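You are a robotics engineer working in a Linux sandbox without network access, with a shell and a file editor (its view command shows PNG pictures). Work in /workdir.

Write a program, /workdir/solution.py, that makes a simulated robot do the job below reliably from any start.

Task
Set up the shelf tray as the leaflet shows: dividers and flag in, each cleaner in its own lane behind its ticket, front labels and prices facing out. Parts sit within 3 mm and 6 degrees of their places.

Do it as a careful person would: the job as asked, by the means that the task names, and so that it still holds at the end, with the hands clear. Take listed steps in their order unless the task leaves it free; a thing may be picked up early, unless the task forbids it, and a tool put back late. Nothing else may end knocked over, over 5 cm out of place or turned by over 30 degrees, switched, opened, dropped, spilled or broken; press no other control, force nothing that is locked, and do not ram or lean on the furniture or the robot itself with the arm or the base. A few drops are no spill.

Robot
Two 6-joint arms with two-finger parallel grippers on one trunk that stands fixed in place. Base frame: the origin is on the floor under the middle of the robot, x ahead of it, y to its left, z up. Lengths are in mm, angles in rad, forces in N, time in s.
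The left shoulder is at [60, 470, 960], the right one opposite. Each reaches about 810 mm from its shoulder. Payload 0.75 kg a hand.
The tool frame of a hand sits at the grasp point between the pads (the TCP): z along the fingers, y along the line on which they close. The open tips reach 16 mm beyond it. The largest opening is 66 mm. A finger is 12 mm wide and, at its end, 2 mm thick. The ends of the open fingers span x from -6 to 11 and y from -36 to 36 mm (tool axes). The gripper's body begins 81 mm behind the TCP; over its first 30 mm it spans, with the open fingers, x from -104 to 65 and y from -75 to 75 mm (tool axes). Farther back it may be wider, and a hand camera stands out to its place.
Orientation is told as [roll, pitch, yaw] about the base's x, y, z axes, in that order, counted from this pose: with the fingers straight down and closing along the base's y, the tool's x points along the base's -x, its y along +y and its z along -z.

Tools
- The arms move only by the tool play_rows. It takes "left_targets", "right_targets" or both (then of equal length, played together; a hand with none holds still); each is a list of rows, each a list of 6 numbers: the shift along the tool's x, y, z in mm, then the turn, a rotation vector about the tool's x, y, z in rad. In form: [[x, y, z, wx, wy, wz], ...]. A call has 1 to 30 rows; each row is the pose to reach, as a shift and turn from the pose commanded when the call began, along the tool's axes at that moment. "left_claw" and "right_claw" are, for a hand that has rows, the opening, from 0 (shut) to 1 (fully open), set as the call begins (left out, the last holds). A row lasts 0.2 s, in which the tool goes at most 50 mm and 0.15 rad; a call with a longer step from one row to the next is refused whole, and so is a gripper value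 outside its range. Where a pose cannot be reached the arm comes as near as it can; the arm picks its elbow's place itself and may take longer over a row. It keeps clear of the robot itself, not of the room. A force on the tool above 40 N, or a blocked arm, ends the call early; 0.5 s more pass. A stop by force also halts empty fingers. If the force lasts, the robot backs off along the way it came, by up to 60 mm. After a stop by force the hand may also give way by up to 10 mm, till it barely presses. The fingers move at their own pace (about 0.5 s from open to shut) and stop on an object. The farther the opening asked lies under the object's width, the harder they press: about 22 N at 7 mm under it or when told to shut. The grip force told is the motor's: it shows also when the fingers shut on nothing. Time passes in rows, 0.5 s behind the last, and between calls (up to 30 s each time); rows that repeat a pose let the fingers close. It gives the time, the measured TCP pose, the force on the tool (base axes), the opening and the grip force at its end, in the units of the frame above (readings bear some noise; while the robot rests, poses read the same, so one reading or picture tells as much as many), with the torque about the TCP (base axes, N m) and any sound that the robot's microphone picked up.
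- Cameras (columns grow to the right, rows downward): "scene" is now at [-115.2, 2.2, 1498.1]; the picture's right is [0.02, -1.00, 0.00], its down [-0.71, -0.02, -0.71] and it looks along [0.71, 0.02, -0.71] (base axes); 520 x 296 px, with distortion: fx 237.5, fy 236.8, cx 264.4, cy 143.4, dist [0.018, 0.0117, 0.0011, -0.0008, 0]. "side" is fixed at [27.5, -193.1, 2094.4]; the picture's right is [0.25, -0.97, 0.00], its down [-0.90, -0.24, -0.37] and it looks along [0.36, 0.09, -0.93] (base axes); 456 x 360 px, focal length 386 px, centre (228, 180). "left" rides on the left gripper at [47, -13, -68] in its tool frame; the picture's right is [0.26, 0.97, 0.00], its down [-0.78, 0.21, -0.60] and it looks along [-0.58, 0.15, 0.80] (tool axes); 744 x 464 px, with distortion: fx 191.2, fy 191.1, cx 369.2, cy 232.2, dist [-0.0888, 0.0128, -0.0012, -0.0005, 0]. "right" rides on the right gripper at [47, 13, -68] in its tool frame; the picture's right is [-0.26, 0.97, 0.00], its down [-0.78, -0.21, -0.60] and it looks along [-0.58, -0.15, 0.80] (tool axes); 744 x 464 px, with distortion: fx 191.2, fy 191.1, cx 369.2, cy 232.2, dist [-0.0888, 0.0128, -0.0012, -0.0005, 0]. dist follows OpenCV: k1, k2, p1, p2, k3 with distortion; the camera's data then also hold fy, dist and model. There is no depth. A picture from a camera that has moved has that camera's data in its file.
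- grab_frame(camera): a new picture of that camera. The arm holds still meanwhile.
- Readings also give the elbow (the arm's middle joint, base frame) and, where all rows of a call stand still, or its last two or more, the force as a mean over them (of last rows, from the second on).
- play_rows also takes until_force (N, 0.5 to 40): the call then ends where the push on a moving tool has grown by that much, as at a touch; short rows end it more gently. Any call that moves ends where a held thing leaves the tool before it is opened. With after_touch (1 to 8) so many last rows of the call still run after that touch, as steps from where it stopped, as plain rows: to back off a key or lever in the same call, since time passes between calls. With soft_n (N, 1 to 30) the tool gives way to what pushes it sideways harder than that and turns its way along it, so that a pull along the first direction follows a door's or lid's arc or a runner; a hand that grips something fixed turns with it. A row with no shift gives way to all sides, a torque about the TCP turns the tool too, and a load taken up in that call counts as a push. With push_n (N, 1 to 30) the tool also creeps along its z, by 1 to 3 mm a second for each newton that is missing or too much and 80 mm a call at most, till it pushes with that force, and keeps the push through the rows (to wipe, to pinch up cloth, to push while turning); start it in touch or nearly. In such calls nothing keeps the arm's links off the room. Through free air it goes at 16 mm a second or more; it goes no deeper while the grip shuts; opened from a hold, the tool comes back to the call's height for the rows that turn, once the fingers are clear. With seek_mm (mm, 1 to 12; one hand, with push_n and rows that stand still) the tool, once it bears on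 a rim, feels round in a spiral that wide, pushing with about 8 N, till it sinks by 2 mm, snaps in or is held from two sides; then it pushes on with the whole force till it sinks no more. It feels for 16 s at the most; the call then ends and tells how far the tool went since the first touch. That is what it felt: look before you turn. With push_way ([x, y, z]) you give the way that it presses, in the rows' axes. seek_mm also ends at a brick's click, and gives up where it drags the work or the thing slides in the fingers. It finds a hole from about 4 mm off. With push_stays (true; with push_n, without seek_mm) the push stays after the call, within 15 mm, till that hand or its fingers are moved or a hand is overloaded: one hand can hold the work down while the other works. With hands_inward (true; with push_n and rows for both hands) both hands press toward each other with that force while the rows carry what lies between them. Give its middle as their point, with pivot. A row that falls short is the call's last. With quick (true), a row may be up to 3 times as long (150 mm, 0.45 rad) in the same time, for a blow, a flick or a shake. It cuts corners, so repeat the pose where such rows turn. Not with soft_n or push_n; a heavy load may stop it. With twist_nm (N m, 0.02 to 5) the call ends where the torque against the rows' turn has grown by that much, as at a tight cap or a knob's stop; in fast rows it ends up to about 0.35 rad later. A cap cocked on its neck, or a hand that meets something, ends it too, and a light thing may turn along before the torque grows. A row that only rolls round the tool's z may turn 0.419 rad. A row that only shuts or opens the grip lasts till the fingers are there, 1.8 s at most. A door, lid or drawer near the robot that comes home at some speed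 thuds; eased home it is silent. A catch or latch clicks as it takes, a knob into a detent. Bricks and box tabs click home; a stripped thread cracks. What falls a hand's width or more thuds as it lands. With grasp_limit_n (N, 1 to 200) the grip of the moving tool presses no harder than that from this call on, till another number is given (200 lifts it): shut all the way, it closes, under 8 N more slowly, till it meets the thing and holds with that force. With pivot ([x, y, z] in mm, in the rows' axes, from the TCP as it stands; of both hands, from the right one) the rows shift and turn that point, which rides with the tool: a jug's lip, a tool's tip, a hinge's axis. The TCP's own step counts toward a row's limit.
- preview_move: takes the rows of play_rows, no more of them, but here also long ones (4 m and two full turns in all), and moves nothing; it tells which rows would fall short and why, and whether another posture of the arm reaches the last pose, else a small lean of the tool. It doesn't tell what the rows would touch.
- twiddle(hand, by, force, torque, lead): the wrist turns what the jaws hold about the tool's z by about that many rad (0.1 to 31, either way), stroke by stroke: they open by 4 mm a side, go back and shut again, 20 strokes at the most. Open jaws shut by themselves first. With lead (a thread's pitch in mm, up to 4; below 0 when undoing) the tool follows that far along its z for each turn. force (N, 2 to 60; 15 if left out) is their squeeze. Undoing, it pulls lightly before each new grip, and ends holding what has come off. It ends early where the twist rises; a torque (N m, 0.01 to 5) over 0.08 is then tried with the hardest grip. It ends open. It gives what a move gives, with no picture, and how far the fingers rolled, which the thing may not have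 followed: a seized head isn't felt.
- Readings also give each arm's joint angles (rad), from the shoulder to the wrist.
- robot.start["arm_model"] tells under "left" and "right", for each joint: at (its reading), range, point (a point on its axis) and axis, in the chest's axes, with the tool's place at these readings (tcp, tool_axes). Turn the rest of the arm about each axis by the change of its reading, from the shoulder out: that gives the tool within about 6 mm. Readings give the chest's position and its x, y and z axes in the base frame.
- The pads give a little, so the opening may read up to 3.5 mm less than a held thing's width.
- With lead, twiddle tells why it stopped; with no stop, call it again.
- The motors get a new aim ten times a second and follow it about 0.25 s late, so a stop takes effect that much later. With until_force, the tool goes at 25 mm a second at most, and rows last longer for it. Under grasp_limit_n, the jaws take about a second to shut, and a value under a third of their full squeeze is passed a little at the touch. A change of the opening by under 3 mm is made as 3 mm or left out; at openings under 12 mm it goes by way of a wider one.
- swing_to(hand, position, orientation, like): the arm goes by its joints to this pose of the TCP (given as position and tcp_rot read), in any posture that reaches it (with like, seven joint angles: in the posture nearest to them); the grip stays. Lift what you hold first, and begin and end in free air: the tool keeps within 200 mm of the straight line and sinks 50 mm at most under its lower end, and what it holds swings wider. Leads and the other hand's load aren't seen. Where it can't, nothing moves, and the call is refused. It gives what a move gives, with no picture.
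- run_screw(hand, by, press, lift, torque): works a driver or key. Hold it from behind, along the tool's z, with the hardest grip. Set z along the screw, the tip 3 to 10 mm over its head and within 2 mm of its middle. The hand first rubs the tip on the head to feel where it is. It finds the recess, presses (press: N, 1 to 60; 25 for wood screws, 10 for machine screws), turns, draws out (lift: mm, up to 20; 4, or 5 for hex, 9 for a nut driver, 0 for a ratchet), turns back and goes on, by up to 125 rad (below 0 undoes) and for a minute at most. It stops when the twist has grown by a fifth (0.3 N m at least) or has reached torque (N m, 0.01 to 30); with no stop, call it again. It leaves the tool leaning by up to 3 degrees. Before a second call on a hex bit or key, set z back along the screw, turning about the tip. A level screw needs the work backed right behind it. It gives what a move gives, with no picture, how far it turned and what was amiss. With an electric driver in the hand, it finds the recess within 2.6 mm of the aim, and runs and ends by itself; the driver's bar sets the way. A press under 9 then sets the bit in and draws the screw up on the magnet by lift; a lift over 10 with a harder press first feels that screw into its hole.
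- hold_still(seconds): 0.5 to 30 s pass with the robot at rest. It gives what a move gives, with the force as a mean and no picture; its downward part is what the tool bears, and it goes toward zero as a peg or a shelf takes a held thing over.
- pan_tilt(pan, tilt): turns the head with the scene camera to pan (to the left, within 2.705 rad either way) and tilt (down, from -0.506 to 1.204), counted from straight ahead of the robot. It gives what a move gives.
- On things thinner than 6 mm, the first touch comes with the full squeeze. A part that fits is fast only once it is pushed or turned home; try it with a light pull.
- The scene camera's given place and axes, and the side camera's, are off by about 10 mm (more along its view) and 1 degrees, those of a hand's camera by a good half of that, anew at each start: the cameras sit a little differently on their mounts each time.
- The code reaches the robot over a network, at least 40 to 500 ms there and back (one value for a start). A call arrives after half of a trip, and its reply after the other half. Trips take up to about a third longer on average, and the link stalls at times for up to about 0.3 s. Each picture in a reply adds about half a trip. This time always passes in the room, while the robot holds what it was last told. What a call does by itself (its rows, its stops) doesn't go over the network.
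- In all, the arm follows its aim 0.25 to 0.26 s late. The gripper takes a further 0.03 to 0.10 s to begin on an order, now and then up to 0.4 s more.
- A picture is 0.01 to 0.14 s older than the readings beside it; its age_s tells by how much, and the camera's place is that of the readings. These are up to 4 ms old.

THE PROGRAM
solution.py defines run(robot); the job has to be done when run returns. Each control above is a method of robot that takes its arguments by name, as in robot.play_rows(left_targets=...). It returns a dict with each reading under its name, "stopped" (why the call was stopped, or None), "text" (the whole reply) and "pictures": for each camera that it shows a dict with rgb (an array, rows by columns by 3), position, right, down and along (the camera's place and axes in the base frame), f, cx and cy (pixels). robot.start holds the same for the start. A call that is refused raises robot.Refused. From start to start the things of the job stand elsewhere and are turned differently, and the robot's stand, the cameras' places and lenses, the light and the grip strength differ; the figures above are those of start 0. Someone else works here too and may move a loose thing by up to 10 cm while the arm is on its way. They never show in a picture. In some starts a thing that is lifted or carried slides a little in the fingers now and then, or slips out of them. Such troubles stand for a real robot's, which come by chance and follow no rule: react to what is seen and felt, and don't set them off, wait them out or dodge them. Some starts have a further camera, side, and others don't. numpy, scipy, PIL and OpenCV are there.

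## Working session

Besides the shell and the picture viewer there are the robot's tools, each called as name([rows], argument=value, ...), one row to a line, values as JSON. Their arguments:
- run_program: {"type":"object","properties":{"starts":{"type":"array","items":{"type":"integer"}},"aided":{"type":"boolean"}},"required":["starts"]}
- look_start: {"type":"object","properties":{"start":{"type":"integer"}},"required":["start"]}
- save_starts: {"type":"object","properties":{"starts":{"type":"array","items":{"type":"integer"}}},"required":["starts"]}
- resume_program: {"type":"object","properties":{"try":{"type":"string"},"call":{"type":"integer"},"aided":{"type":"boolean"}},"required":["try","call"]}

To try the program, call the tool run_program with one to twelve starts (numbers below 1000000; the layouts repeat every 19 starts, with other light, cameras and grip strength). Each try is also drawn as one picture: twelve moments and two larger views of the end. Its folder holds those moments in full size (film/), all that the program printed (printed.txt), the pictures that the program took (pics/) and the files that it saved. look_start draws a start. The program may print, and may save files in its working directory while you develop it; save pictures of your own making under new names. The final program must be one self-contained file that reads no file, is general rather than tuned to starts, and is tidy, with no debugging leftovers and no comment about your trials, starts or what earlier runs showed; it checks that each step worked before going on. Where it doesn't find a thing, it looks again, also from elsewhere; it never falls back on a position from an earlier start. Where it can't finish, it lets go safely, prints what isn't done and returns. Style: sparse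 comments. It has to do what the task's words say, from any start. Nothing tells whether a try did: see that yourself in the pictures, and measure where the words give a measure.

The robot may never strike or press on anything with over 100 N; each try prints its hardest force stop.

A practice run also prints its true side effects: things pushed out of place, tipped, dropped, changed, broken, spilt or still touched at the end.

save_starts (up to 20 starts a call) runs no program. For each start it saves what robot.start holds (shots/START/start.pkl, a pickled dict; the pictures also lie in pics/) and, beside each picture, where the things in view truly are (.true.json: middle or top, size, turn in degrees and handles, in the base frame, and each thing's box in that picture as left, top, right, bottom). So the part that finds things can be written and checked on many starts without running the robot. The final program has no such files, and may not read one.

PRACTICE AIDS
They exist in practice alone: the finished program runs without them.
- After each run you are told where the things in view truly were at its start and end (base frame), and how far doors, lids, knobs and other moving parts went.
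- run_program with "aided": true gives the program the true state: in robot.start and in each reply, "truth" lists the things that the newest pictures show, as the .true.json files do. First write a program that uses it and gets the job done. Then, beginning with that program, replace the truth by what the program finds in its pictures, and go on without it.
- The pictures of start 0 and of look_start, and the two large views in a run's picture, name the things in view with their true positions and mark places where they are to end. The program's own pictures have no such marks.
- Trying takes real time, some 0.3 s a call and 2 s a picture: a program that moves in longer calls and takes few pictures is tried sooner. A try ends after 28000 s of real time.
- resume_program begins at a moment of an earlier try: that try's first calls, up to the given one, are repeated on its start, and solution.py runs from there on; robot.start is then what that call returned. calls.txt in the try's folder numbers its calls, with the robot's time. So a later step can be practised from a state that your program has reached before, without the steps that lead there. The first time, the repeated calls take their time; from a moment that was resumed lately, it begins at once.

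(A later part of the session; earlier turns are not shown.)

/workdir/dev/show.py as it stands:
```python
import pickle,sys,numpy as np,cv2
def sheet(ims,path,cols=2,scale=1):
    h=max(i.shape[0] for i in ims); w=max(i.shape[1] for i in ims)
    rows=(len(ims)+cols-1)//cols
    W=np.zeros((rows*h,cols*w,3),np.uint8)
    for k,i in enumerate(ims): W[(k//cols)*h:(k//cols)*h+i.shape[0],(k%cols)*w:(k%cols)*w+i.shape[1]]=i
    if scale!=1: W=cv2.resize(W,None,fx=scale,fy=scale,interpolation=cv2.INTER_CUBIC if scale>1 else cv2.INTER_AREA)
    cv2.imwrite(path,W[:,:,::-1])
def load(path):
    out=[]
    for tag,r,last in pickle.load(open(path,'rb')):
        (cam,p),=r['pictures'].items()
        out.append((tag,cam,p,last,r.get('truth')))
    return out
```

```bash
cd /workdir; cat dev/tray_ba.py dev/tray_ba3.py dev/fing2.py; cat tmp/lay.py; python3 tmp/lay.py | head -60; ls runs/005_start5 runs/005_start5/film; cat shots/5/pics/*scene.true.json | head -80
```

```text
exec(open('/workdir/dev/eng0.py').read())
from scipy.optimize import least_squares
th0=dict(b0=4,bu=91,bv=167.5,bz=6,wu=74,wi=161.5,wt=4,wz=57,ri=62,ro=74,fz=27,kz=38,d1=79,d2=7.5,d3=-95.5,sw=2.4,pu=80.5,pt=5,pw=33,pz=25,p1=121.5,p2=43,p3=-44,p4=-129.5,su=82.5,st=6,sv=9,sz=48)
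def model(t):
    Li,Mi=[.8]*3,[.4]*3
    B=[[-t['bu'],-t['bv'],t['b0'],t['bu'],t['bv'],t['bz'],*Li]]
    for sg in (-1,1):
        v=sorted([sg*t['wi'],sg*(t['wi']+t['wt'])]); B.append([-t['wu'],v[0],t['bz'],t['wu'],v[1],t['wz'],*Li])
        u=sorted([sg*t['ri'],sg*t['ro']]); cuts=[t['wi']+t['sw'],t['d1'],t['d2'],t['d3'],-t['wi']-t['sw']]
        z=t['kz'] if sg>0 else t['fz']
        for a,b in zip(cuts,cuts[1:]): B.append([u[0],b+t['sw'],t['bz'],u[1],a-t['sw'],z,.4,.2 if sg>0 else .3,.4])
        u=sorted([sg*(t['ro']-2.5),sg*(t['ro']-.01)]); B.append([u[0],-t['wi'],t['bz'],u[1],t['wi'],z-.01,.2 if sg>0 else .4,.4,.4])
    for k in '1234': B.append([-t['pu']-t['pt'],t['p'+k]-t['pw'],t['bz'],-t['pu']+t['pt'],t['p'+k]+t['pw'],t['pz'],*Mi])
    B.append([t['su']-t['st'],-t['sv'],t['bz'],t['su']+t['st'],t['sv'],t['sz'],*Mi])
    return np.array(B,float)
def locate(s,B,plan=((40,8,.05),(16,4,.02),(6,1.5,.006))):
    for R,st,sr in plan:
        K,W,P,uv,n,g,pol=box_edges(s,B,8 if R>10 else 5)
        d,pr=s.profiles(uv,n,R); S=np.tanh(np.clip(slope(pr,pol,sig=2),-3,None)/10)
        x,sc=sweep(d,S,-twist_rows(s.T,P,g),np.r_[[st]*3,[sr]*3]); s.T=s.T@step(x)
    return sc
if __name__=='__main__':
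  SH=[]
  for run,idx,c in (('005_start5',range(19,34),(435,37,2)),('004_start0',(1,2,3,6,7),(494,-1,3))):
    L=load(f'runs/{run}/log.pkl'); Tt=upright(c[0],c[1],876,rad(c[2]))
    op=[l[2]['rgb'].mean(2) for l in L if l[1]=='left' and l[3]['left_finger_gap']>65]
    m=(np.percentile(op,90,axis=0)<95).astype(np.uint8); m[:170]=0
    m=cv2.dilate(cv2.morphologyEx(m,cv2.MORPH_CLOSE,np.ones((15,15))),np.ones((11,11)))
    for i in idx:
        s=Shot(L[i][2]); s.T=inv(Tt)@s.T; s.told=s.T.copy(); s.mask=m; s.run=run; s.i=i
        sc=locate(s,model(th0)); e=unstep(inv(s.told)@s.T); print(run,i,round(sc,2),e[:3],np.degrees(e[3:])); SH.append(s)
  pickle.dump([(s.run,s.i,s.T,s.mask) for s in SH],open('tmp/tray_init.pkl','wb'))
  B=model(th0); sheet([draw(s,box_edges(s,B,4)[3],(255,0,0),1) for s in SH],'tmp/a.png',4,.55)
__name__='x'
exec(open('/workdir/dev/tray_ba.py').read())
L=load('runs/005_start5/log.pkl'); Ts,H0,m=pickle.load(open('tmp/sfm5.pkl','rb'))
SH=[]
for i,T in zip(range(19,47),Ts):
    s=Shot(L[i][2]); s.mask=m; s.i=i; s.T0=T; s.W=T.copy(); SH.append(s)
th=dict(th0); th.update(kz=36,fz=26,pz=26,wz=55,sz=55)
Tt=upright(435,37,876,rad(2))
import os
sched=[8,8,6,6,5,4,4,3,3,2,2,1.5,1,1,1]
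if os.path.exists('tmp/tray_th3.pkl'):
    th,Tt,Ws=pickle.load(open('tmp/tray_th3.pkl','rb')); sched=[3,3,2,2,1.5,1,1,1,1]
    for s,W in zip(SH,Ws): s.W=W
for a in sys.argv[2:]: k,v=a.split('='); th[k]=float(v)
fixed=sys.argv[1].split(','); keys=[k for k in th if k not in fixed]
for it,sig in enumerate(sched):
    B=model(th); dB=[model({**th,k:th[k]+1})-B for k in keys]; nk=len(keys)
    H=np.zeros((nk+6+6*len(SH),)*2); b=np.zeros(len(H)); rs=[]
    for j,s in enumerate(SH):
        s.T=inv(Tt)@s.W
        if s.i>33: continue
        K,W,P,uv,n,g,pol=box_edges(s,B,2.5,creases=False)
        d,pr=s.profiles(uv,n,max(4,sig*3)); lit=(B[K,6]>.7)|(P[:,0]<0); pr=np.where(lit[:,None],np.maximum(pr,np.percentile(pr,90)*.45),pr); r,st=peaks(d,slope(pr,pol),0,sig*1.5)
        Jt=np.stack([((D[K,:3]+(D[K,3:6]-D[K,:3])*W)*g).sum(1) for D in dB],1)
        J=np.hstack([Jt,twist_rows(np.eye(4),P,g),-twist_rows(s.T,P,g)]); w=np.clip(st/8,0,1)**2/(1+(r/(sig*.5))**2)/np.maximum(1,np.linalg.norm(g,axis=1)/2)**2/sig**2*np.where(pol==0,.3,1)
        ix=np.r_[np.arange(nk+6),nk+6+6*j+np.arange(6)]
        H[np.ix_(ix,ix)]+=(J*w[:,None]).T@J; b[ix]+=J.T@(w*r); rs.append(np.median(np.abs(r[st>4])))
    H[nk+6:,nk+6:]+=.3*H0; b[nk+6:]+=.3*H0@np.concatenate([unstep(inv(s.W)@s.T0) for s in SH])
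    H[np.arange(nk),np.arange(nk)]+=.05 if sig<5 else 100
    x=np.linalg.solve(H,b)
    for k,v in zip(keys,x): th[k]+=v
    Tt=Tt@step(x[nk:nk+6])
    for j,s in enumerate(SH): s.W=s.W@step(x[nk+6+6*j:nk+12+6*j]); s.T=inv(Tt)@s.W
sd=np.sqrt(np.diag(np.linalg.inv(H)))
print({k:(round(float(th[k]),2),round(float(v),2)) for k,v in zip(keys,sd)}); print(np.array(rs)); print(unstep(Tt))
pickle.dump((th,Tt,[s.W for s in SH]),open('tmp/tray_th3.pkl','wb'))
def allE(s):
    B=model(th); K,W,A=box_samples(B,2.5); P=B[K,:3]+(B[K,3:6]-B[K,:3])*W; o=s.T[:3,3]
    t,k,a=cast(o,unit(P-o),B[:,:6]+np.r_[.05,.05,.05,-.05,-.05,-.05]); uv=s.pixel(P); return uv[(t>np.linalg.norm(P-o,axis=1)-.6)&s.inside(uv)]
sheet([draw(SH[i],allE(SH[i]),(255,0,0),2)[a:a+450,b:b+800] for i,a,b in ((1,0,200),(6,150,520),(13,180,600),(3,0,400))],'tmp/a.png',2)
exec(open('/workdir/dev/eng0.py').read())
E=np.array([[2.9,2.5,14.5,10.5,21.5,-27],[-7.6,.4,14.5,-23.5,6.5,-47],[1.8,.4,17,-6,.25,17],[13.5,26.2,-60,13.3,26.4,-66],[-23.7,7.2,-61,-23.7,7.3,-72],[-2,7.4,-54.8,6,7.5,-55],[2.6,5.6,-34.5,4.1,6.2,-41.5]],float)
NS=[30,36,5,8,8,6,5]
# dark side: a point inside the finger for each line
IN=np.array([[-3,4,-5],[0,5,-15],[-2,1,5],[0,12,-64],[0,12,-66],[2,8,-62],[12,7,-40]],float)
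groups=[]
def nominal(side):
    sg=1 if side=='left' else -1
    al=unit(np.array([-.577,sg*.1525,.8025])); ri=np.array([sg*.2558,.9667,0]); ri=unit(ri-al*(ri@al))
    return frame((47.3,-13*sg,-67.9),np.array([ri,np.cross(al,ri),al]).T)
for i in range(19):
    st=pickle.load(open(f'shots/{i}/start.pkl','rb'))
    for side in ('left','right'): groups.append(dict(side=side,name=i,S=[(Shot(st['pictures'][side]),st[side+'_finger_gap'])]))
for run,k in (('005_start5',5),('004_start0',0)):
    L=load(f'runs/{run}/log.pkl')
    for side in ('left','right'):
        g=groups[2*k+(side=='right')]; ls=[l for l in L if l[1]==side]
        op=[l for l in ls if l[3][side+'_finger_gap']>65]
        p=dict(op[0][2]); p['rgb']=np.percentile([l[2]['rgb'] for l in op],80,axis=0).astype(np.uint8); g['S']+=[(Shot(p),66.)]*2
        g['S']+=[(Shot(l[2]),l[3][side+'_finger_gap']) for l in ls if l[0]=='fing']
def samples(s,gap,E):
    K=np.repeat(np.arange(len(E)),NS); t=np.concatenate([(np.arange(n)+.5)/n for n in NS])[:,None]
    out=[]
    for sg in (-1,1):
        f=lambda P:(P+[0,gap/2,0])*[1,sg,1]
        P=f(E[K,:3]*(1-t)+E[K,3:]*t); D=unit((E[K,3:]-E[K,:3])*[1,sg,1])
        uv,n,g=s.normals(P,D); pol=np.sign(((uv-s.pixel(f(IN[K])))*n).sum(1))
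        side=(s.T[1,3]-P[:,1])*-sg
        ok=s.inside(uv,6)&np.where(np.isin(K,(1,2,4)),side>8,True)&np.where(K>=5,side>np.where(K==5,18,36),True)
        out.append([a[ok] for a in (K,t[:,0],P,uv,n,g,pol,np.full(len(K),sg))])
    return [np.concatenate(a) for a in zip(*out)]
for g in groups:
    g['M']=nominal(g['side'])
    for R,sd in ((70,1),(25,.35),(8,.1)):
        SS,JJ=[],[]
        for s,gap in g['S']:
            s.T=g['M']; K,t,P,uv,n,gg,pol,sg=samples(s,gap,E); d,pr=s.profiles(uv,n,R)
            SS.append(np.tanh(np.clip(slope(np.log(pr+15)*50,pol,sig=2),-2,None)/8)); JJ.append(-twist_rows(s.T,P,gg))
        x,sc=sweep(d,np.vstack(SS),np.vstack(JJ),np.r_[[4.]*3,[.012]*3]*sd); g['M']=g['M']@step(x)
ne=E.size
for sig in (3,3,2,2,1.5,1,1,.7,.7,.7):
    H=np.zeros((ne+6*len(groups),)*2); b=np.zeros(len(H)); rs=[]
    for j,g in enumerate(groups):
        ix=np.r_[np.arange(ne),ne+6*j+np.arange(6)]; rr=[]
        for s,gap in g['S']:
            s.T=g['M']; K,t,P,uv,n,gg,pol,sg=samples(s,gap,E); d,pr=s.profiles(uv,n,max(4,3*sig)); r,st=peaks(d,slope(pr,pol),0,1.5*sig)
            Je=np.zeros((len(K),len(E),6)); gm=gg*np.c_[0*sg+1,sg,0*sg+1]; Je[np.arange(len(K)),K]=np.c_[gm*(1-t[:,None]),gm*t[:,None]]
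            J=np.hstack([Je.reshape(len(K),-1),-twist_rows(s.T,P,gg)]); w=np.clip(st/10,0,1)**2/(1+(r/sig*2)**2)/sig**2
            H[np.ix_(ix,ix)]+=(J*w[:,None]).T@J; b[ix]+=J.T@(w*r); rr+=list(np.abs(r[st>5]))
        rs.append(np.median(rr)); pw=1/np.r_[[3.]*3,[.008]*3]**2; H[ix[ne:],ix[ne:]]+=pw; b[ix[ne:]]+=pw*unstep(inv(g['M'])@nominal(g['side']))
    for k in range(len(E)):
        D=unit(E[k,3:]-E[k,:3])
        for o in (0,3): H[6*k+o:6*k+o+3,6*k+o:6*k+o+3]+=100*np.outer(D,D)+.3*np.eye(3)
    x=np.linalg.solve(H,b); E+=x[:ne].reshape(E.shape)
    for j,g in enumerate(groups): g['M']=g['M']@step(x[ne+6*j:ne+6*j+6])
print(E); print(np.array(rs))
X=np.array([np.r_[g['M'][:3,3]-nominal(g['side'])[:3,3],np.degrees(rotvec(g['M'][:3,:3]@nominal(g['side'])[:3,:3].T))] for g in groups])
print(X[:12]); print(X.mean(0),X.std(0),np.abs(X).max(0))
pickle.dump((E,{(g['name'],g['side']):g['M'] for g in groups}),open('tmp/fing.pkl','wb'))
import json,glob,pickle
for i in range(19):
    T={}
    for f in glob.glob(f'shots/{i}/pics/*.true.json'):
        for t in json.load(open(f))['things']:
            T[(t['name'],tuple(t['centre']))]=t
    s=pickle.load(open(f'shots/{i}/start.pkl','rb'))
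    print('--',i,list(s['pictures']),s['left_position'],s['right_position'],s['pictures']['scene']['position'],s['pictures']['scene']['f'],s['pictures']['left']['f'])
    out=[]
    for k in sorted(T):
        t=T[k]
        nm=''.join(w[:3] for w in t['name'].replace('small ','').split()[:2])
        out.append(f"{nm}({t['centre'][0]:.0f},{t['centre'][1]:.0f},{t['foot_top_z'][0]:.0f},{t['yaw']:.0f})")
    print(' '.join(out))
-- 0 ['scene', 'right', 'left', 'side'] [283.3, 54.4, 1094.9] [217.9, -686.3, 1144.6] [-115.2    2.2 1498.1] 237.5 191.2
grepri(481,426,884,-90) landiv(490,218,884,-90) landiv(490,258,884,-90) landiv(490,298,884,-90) offfla(541,416,884,-90) purpri(436,355,884,-90) shetra(494,-1,876,-87) batcle(450,-276,880,-76) batcle(558,-422,880,-2) blebot(476,-459,880,-12) blebot(548,-352,880,-122) flocle(464,-369,880,-87) toicle(488,-534,880,-106) toicle(536,-268,880,90) teapri(481,355,884,-90) yelpri(436,426,884,-90)
-- 1 ['scene', 'right', 'left', 'side'] [272.6, 96.4, 1127.2] [304.2, -739.6, 1084.7] [-1.0520e+02 -3.0000e-01  1.5188e+03] 222.4 191.2
grepri(472,479,884,-89) landiv(485,351,884,-89) landiv(486,311,884,-89) landiv(487,271,884,-89) offfla(532,470,884,-89) purpri(428,407,884,-89) shetra(501,55,876,-91) batcle(494,-215,880,-95) batcle(547,-388,880,-21) blebot(458,-396,880,-31) blebot(561,-319,880,-141) flocle(475,-307,880,-106) toicle(444,-471,880,-125) toicle(577,-235,880,71) teapri(473,408,884,-89) yelpri(427,478,884,-89)
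-- 2 ['scene', 'right', 'left', 'side'] [295.3, 196.0, 1096.3] [355.7, -681.6, 1085.8] [-115.3    8.8 1498.6] 200.2 191.2
grepri(425,578,884,-90) landiv(435,370,884,-90) landiv(435,410,884,-90) landiv(435,450,884,-90) offfla(485,568,884,-90) purpri(380,507,884,-90) shetra(450,142,876,-90) batcle(425,-115,880,-84) batcle(510,-275,880,-10) blebot(424,-300,880,-20) blebot(511,-204,880,-130) flocle(424,-209,880,-95) toicle(425,-376,880,-114) toicle(511,-119,880,82) teapri(425,507,884,-90) yelpri(380,578,884,-90)
-- 3 ['scene', 'right', 'left', 'side'] [280.4, 69.1, 1094.4] [331.1, -254.9, 1096.4] [-117.    -5.9 1495.5] 210.1 191.2
grepri(425,428,884,-90) landiv(435,220,884,-90) landiv(435,260,884,-90) landiv(435,300,884,-90) offfla(485,418,884,-90) purpri(380,357,884,-90) shetra(471,-22,876,-94) batcle(408,-300,880,-85) batcle(490,-462,880,-11) blebot(404,-485,880,-21) blebot(492,-391,880,-131) flocle(406,-394,880,-96) toicle(403,-561,880,-115) toicle(494,-306,880,81) teapri(425,357,884,-90) yelpri(380,428,884,-90)
-- 4 ['scene', 'right', 'left', 'side'] [280.1, 71.6, 1116.3] [304.5, -739.7, 1083.7] [-123.4  -14.5 1488.2] 186.4 191.2
grepri(484,481,884,-94) landiv(479,273,884,-94) landiv(482,313,884,-94) landiv(485,353,884,-94) offfla(544,467,884,-94) purpri(434,414,884,-94) shetra(506,40,876,-83) batcle(493,-208,880,-91) batcle(559,-377,880,-17) blebot(470,-392,880,-27) blebot(567,-307,880,-137) flocle(481,-301,880,-102) toicle(462,-467,880,-121) toicle(577,-222,880,75) teapri(479,410,884,-94) yelpri(440,484,884,-94)
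-- 5 ['scene', 'right', 'left', 'side'] [281.0, 66.2, 1095.2] [301.4, -742.3, 1086.3] [-111.9   -3.8 1504. ] 244.0 191.2
grepri(429,490,884,-92) landiv(432,282,884,-92) landiv(433,322,884,-92) landiv(435,362,884,-92) offfla(489,478,884,-92) purpri(382,420,884,-92) shetra(435,37,876,-88) batcle(412,-214,880,-85) batcle(494,-376,880,-11) blebot(408,-399,880,-21) blebot(496,-305,880,-131) flocle(410,-308,880,-96) toicle(407,-475,880,-115) toicle(498,-220,880,81) teapri(427,419,884,-92) yelpri(384,491,884,-92)
-- 6 ['scene', 'right', 'left', 'side'] [270.5, 102.6, 1095.2] [330.9, -713.1, 1085.9] [-122.8    5.6 1487.5] 237.1 191.2
grepri(357,531,884,-88) landiv(371,403,884,-88) landiv(373,363,884,-88) landiv(374,323,884,-88) offfla(417,523,884,-88) purpri(314,458,884,-88) shetra(407,86,876,-99) batcle(364,-161,880,-83) batcle(454,-319,880,-9) blebot(368,-346,880,-19) blebot(452,-248,880,-129) flocle(366,-255,880,-94) toicle(371,-422,880,-113) toicle(450,-163,880,83) teapri(359,460,884,-88) yelpri(312,529,884,-88)
-- 7 ['scene', 'right', 'left', 'side'] [300.7, 469.4, 1156.7] [268.2, -231.0, 1160.7] [-119.5   -3.8 1491.7] 232.1 191.2
grepri(310,434,884,-83) landiv(336,308,884,-83) landiv(342,268,884,-83) landiv(347,229,884,-83) offfla(371,432,884,-83) purpri(274,357,884,-83) shetra(353,-21,876,-93) batcle(340,-263,880,-93) batcle(400,-434,880,-19) blebot(311,-446,880,-29) blebot(411,-364,880,-139) flocle(325,-356,880,-104) toicle(300,-521,880,-123) toicle(424,-280,880,73) teapri(319,363,884,-83) yelpri(265,428,884,-83)
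-- 8 ['scene', 'right', 'left', 'side'] [307.5, 175.4, 1096.1] [334.7, -708.8, 1086.8] [-116.5    5.1 1496.2] 200.6 191.2
grepri(367,540,884,-92) landiv(370,331,884,-92) landiv(371,371,884,-92) landiv(373,411,884,-92) offfla(427,528,884,-92) purpri(319,470,884,-92) shetra(390,103,876,-89) batcle(356,-169,880,-79) batcle(455,-321,880,-5) blebot(371,-353,880,-15) blebot(449,-251,880,-125) flocle(363,-263,880,-90) toicle(378,-429,880,-109) toicle(442,-166,880,87) teapri(364,469,884,-92) yelpri(322,541,884,-92)
-- 9 ['scene', 'right', 'left', 'side'] [265.3, 115.7, 1095.5] [303.3, -180.5, 1096.0] [-113.2    9.3 1502.2] 192.6 191.2
grepri(361,532,884,-89) landiv(373,364,884,-89) landiv(373,404,884,-89) landiv(374,324,884,-89) offfla(421,523,884,-89) purpri(317,461,884,-89) shetra(415,52,876,-97) batcle(364,-206,880,-89) batcle(436,-373,880,-15) blebot(348,-390,880,-25) blebot(442,-302,880,-135) flocle(356,-300,880,-100) toicle(342,-466,880,-119) toicle(449,-217,880,77) teapri(362,461,884,-89) yelpri(316,532,884,-89)
-- 10 ['scene', 'right', 'left', 'side'] [273.1, 95.0, 1095.1] [308.9, -170.7, 1096.0] [-128.7   -1.5 1480.7] 203.5 191.2
grepri(323,477,884,-88) landiv(339,350,884,-88) landiv(341,310,884,-88) landiv(342,270,884,-88) offfla(384,470,884,-88) purpri(282,405,884,-88) shetra(361,21,876,-98) batcle(347,-219,880,-86) batcle(427,-382,880,-12) blebot(340,-404,880,-22) blebot(429,-311,880,-132) flocle(343,-313,880,-97) toicle(338,-480,880,-116) toicle(433,-226,880,80) teapri(326,407,884,-88) yelpri(279,476,884,-88)
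-- 11 ['scene', 'right', 'left', 'side'] [285.6, 39.7, 1093.9] [292.9, -197.1, 1096.2] [-111.2  -10.4 1506.2] 252.9 191.2
grepri(375,428,884,-90) landiv(385,220,884,-90) landiv(385,260,884,-90) landiv(385,300,884,-90) offfla(435,418,884,-90) purpri(330,357,884,-90) shetra(396,-4,876,-92) batcle(367,-295,880,-88) batcle(442,-461,880,-14) blebot(354,-480,880,-24) blebot(447,-390,880,-134) flocle(361,-389,880,-99) toicle(350,-556,880,-118) toicle(453,-305,880,78) teapri(375,357,884,-90) yelpri(330,428,884,-90)
-- 12 ['scene', 'right', 'left', 'side'] [272.3, 96.5, 1095.5] [298.3, -190.3, 1132.0] [-108.9    2.4 1509.9] 244.7 191.2
grepri(364,479,884,-87) landiv(380,351,884,-87) landiv(382,311,884,-87) landiv(384,271,884,-87) offfla(424,472,884,-87) purpri(322,405,884,-87) shetra(428,52,876,-93) batcle(357,-220,880,-79) batcle(457,-371,880,-5) blebot(374,-404,880,-15) blebot(451,-300,880,-125) flocle(365,-313,880,-90) toicle(382,-479,880,-109) toicle(443,-216,880,87) teapri(367,408,884,-87) yelpri(319,476,884,-87)
-- 13 ['scene', 'right', 'left', 'side'] [274.7, 90.2, 1095.1] [307.0, -175.8, 1133.4] [-1.0830e+02 -1.0000e-01  1.5111e+03] 180.5 191.2
grepri(419,527,884,-91) landiv(425,319,884,-91) landiv(425,359,884,-91) landiv(426,399,884,-91) offfla(479,516,884,-91) purpri(372,457,884,-91) shetra(453,59,876,-87) batcle(428,-196,880,-91) batcle(494,-365,880,-17) blebot(405,-379,880,-27) blebot(502,-295,880,-137) flocle(416,-289,880,-102) toicle(397,-455,880,-121) toicle(513,-210,880,75) teapri(417,456,884,-91) yelpri(374,528,884,-91)
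-- 14 ['scene', 'right', 'left', 'side'] [276.7, 84.1, 1119.8] [273.2, -765.3, 1088.6] [-107.5    7.7 1513.7] 184.1 191.2
grepri(429,427,884,-96) landiv(419,219,884,-96) landiv(423,259,884,-96) landiv(427,299,884,-96) offfla(488,411,884,-96) purpri(378,361,884,-96) shetra(438,-6,876,-86) batcle(438,-256,880,-80) batcle(534,-410,880,-6) blebot(450,-441,880,-16) blebot(530,-340,880,-126) flocle(444,-350,880,-91) toicle(456,-516,880,-110) toicle(524,-255,880,86) teapri(422,356,884,-96) yelpri(385,431,884,-96)
-- 15 ['scene', 'right', 'left', 'side'] [280.2, 69.2, 1095.1] [309.2, -735.5, 1086.8] [-115.6    4.7 1497.6] 181.9 191.2
grepri(435,489,884,-91) landiv(440,281,884,-91) landiv(441,321,884,-91) landiv(442,361,884,-91) offfla(495,477,884,-91) purpri(388,419,884,-91) shetra(472,49,876,-92) batcle(417,-195,880,-84) batcle(503,-355,880,-10) blebot(417,-380,880,-20) blebot(503,-284,880,-130) flocle(417,-289,880,-95) toicle(418,-456,880,-114) toicle(503,-199,880,82) teapri(433,418,884,-91) yelpri(390,490,884,-91)
-- 16 ['scene', 'right', 'left', 'side'] [275.7, 87.0, 1095.0] [261.2, -123.5, 1126.8] [-124.2   -4.7 1485.8] 201.4 191.2
grepri(368,489,884,-85) landiv(388,362,884,-85) landiv(392,323,884,-85) landiv(395,283,884,-85) offfla(428,484,884,-85) purpri(329,415,884,-85) shetra(413,40,876,-89) batcle(368,-229,880,-88) batcle(442,-395,880,-14) blebot(355,-414,880,-24) blebot(448,-324,880,-134) flocle(361,-323,880,-99) toicle(350,-489,880,-118) toicle(454,-239,880,78) teapri(374,418,884,-85) yelpri(323,485,884,-85)
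-- 17 ['scene', 'right', 'left', 'side'] [276.4, 84.5, 1095.3] [294.4, -196.0, 1148.7] [-121.2   -6.7 1489.8] 190.0 191.2
grepri(372,483,884,-91) landiv(377,275,884,-91) landiv(378,315,884,-91) landiv(379,355,884,-91) offfla(432,471,884,-91) purpri(326,413,884,-91) shetra(381,39,876,-89) batcle(394,-212,880,-92) batcle(457,-382,880,-18) blebot(368,-395,880,-28) blebot(467,-312,880,-138) flocle(381,-305,880,-103) toicle(359,-471,880,-122) toicle(478,-228,880,74) teapri(371,412,884,-91) yelpri(327,484,884,-91)
-- 18 ['scene', 'right', 'left', 'side'] [330.6, 713.3, 1084.3] [321.1, -723.5, 1083.9] [-106.3    7.5 1516.5] 223.1 191.2
grepri(475,528,884,-90) landiv(485,320,884,-90) landiv(485,360,884,-90) landiv(485,400,884,-90) offfla(535,518,884,-90) purpri(430,457,884,-90) shetra(510,98,876,-91) batcle(449,-210,880,-78) batcle(552,-360,880,-4) blebot(469,-394,880,-14) blebot(544,-290,880,-124) flocle(459,-304,880,-89) toicle(478,-470,880,-108) toicle(535,-205,880,88) teapri(475,457,884,-90) yelpri(430,528,884,-90)
runs/005_start5:
calls.txt
film
film.png
log.pkl
pics
printed.txt
solution.py

runs/005_start5/film:
00_0s.png
01_6s.png
02_25s.png
03_38s.png
04_53s.png
05_68s.png
06_84s.png
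07_99s.png
08_121s.png
09_137s.png
10_169s.png
11_180s.png
{"time_s": 0.0, "things": [{"name": "shelf tray", "centre": [435.0, 37.0, 904.0], "size": [335.0, 182.0, 57.0], "yaw": -88.0, "tilt": 0, "foot_top_z": [876.0, 933.0], "box": [189, 151, 298, 205]}, {"name": "lane divider", "centre": [435.0, 362.0, 916.0], "size": [4.0, 142.0, 65.0], "yaw": -92.0, "tilt": 0, "foot_top_z": [884.0, 949.0], "box": [131, 153, 154, 196]}, {"name": "lane divider", "centre": [433.0, 322.0, 916.0], "size": [4.0, 142.0, 65.0], "yaw": -92.0, "tilt": 0, "foot_top_z": [884.0, 949.0], "box": [145, 153, 165, 196]}, {"name": "lane divider", "centre": [432.0, 282.0, 916.0], "size": [4.0, 142.0, 65.0], "yaw": -92.0, "tilt": 0, "foot_top_z": [884.0, 949.0], "box": [159, 153, 176, 196]}, {"name": "teal price ticket", "centre": [427.0, 419.0, 909.0], "size": [60.0, 4.0, 50.0], "yaw": -92.0, "tilt": 0, "foot_top_z": [884.0, 934.0], "box": [114, 174, 135, 182]}, {"name": "yellow price ticket", "centre": [384.0, 491.0, 909.0], "size": [60.0, 4.0, 50.0], "yaw": -92.0, "tilt": 0, "foot_top_z": [884.0, 934.0], "box": [87, 185, 108, 194]}, {"name": "purple price ticket", "centre": [382.0, 420.0, 909.0], "size": [60.0, 4.0, 50.0], "yaw": -92.0, "tilt": 0, "foot_top_z": [884.0, 934.0], "box": [107, 185, 131, 194]}, {"name": "green price ticket", "centre": [429.0, 490.0, 909.0], "size": [60.0, 4.0, 50.0], "yaw": -92.0, "tilt": 0, "foot_top_z": [884.0, 934.0], "box": [96, 174, 115, 183]}, {"name": "offer flag", "centre": [489.0, 478.0, 1001.0], "size": [88.0, 6.0, 235.0], "yaw": -92.0, "tilt": 0, "foot_top_z": [884.0, 1119.0], "box": [69, 115, 110, 145]}, {"name": "small bathroom cleaner bottle", "centre": [412.0, -214.0, 969.0], "size": [55.0, 34.0, 179.0], "yaw": -85.0, "tilt": 0, "foot_top_z": [880.0, 1059.0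], "box": [311, 139, 335, 186]}, {"name": "small floor cleaner jug", "centre": [410.0, -308.0, 973.0], "size": [86.0, 43.0, 186.0], "yaw": -96.0, "tilt": 0, "foot_top_z": [880.0, 1066.0], "box": [335, 137, 372, 187]}, {"name": "small bleach bottle", "centre": [408.0, -399.0, 956.0], "size": [52.0, 52.0, 152.0], "yaw": -21.0, "tilt": 0, "foot_top_z": [880.0, 1032.0], "box": [366, 146, 394, 186]}, {"name": "small toilet cleaner bottle", "centre": [407.0, -475.0, 959.0], "size": [69.0, 36.0, 157.0], "yaw": -115.0, "tilt": 0, "foot_top_z": [880.0, 1037.0], "box": [388, 145, 419, 186]}, {"name": "small toilet cleaner bottle", "centre": [498.0, -220.0, 959.0], "size": [69.0, 36.0, 157.0], "yaw": 81.0, "tilt": 0, "foot_top_z": [880.0, 1037.0], "box": [307, 129, 332, 167]}, {"name": "small bleach bottle", "centre": [496.0, -305.0, 956.0], "size": [52.0, 52.0, 152.0], "yaw": -131.0, "tilt": 0, "foot_top_z": [880.0, 1032.0], "box": [332, 129, 354, 167]}, {"name": "small bathroom cleaner bottle", "centre": [494.0, -376.0, 969.0], "size": [55.0, 34.0, 179.0], "yaw": -11.0, "tilt": 0, "foot_top_z": [880.0, 1059.0], "box": [359, 122, 377, 168]}]}
```

```bash
cd /workdir; cat > tmp/v1.py <<'E'
import sys; sys.path.insert(0,'dev')
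from show import *
L=load('runs/005_start5/log.pkl')
g=lambda i:(255*(L[i][2]['rgb']/255.)**.8).astype(np.uint8)
sheet([g(i) for i in (19,28,32,34,38,44)],'tmp/a.png',2)
L=load('runs/004_start0/log.pkl')
sheet([g(i) for i in (16,17,18,19)],'tmp/b.png',2)
E
python3 tmp/v1.py
```

```text
(no output)
```

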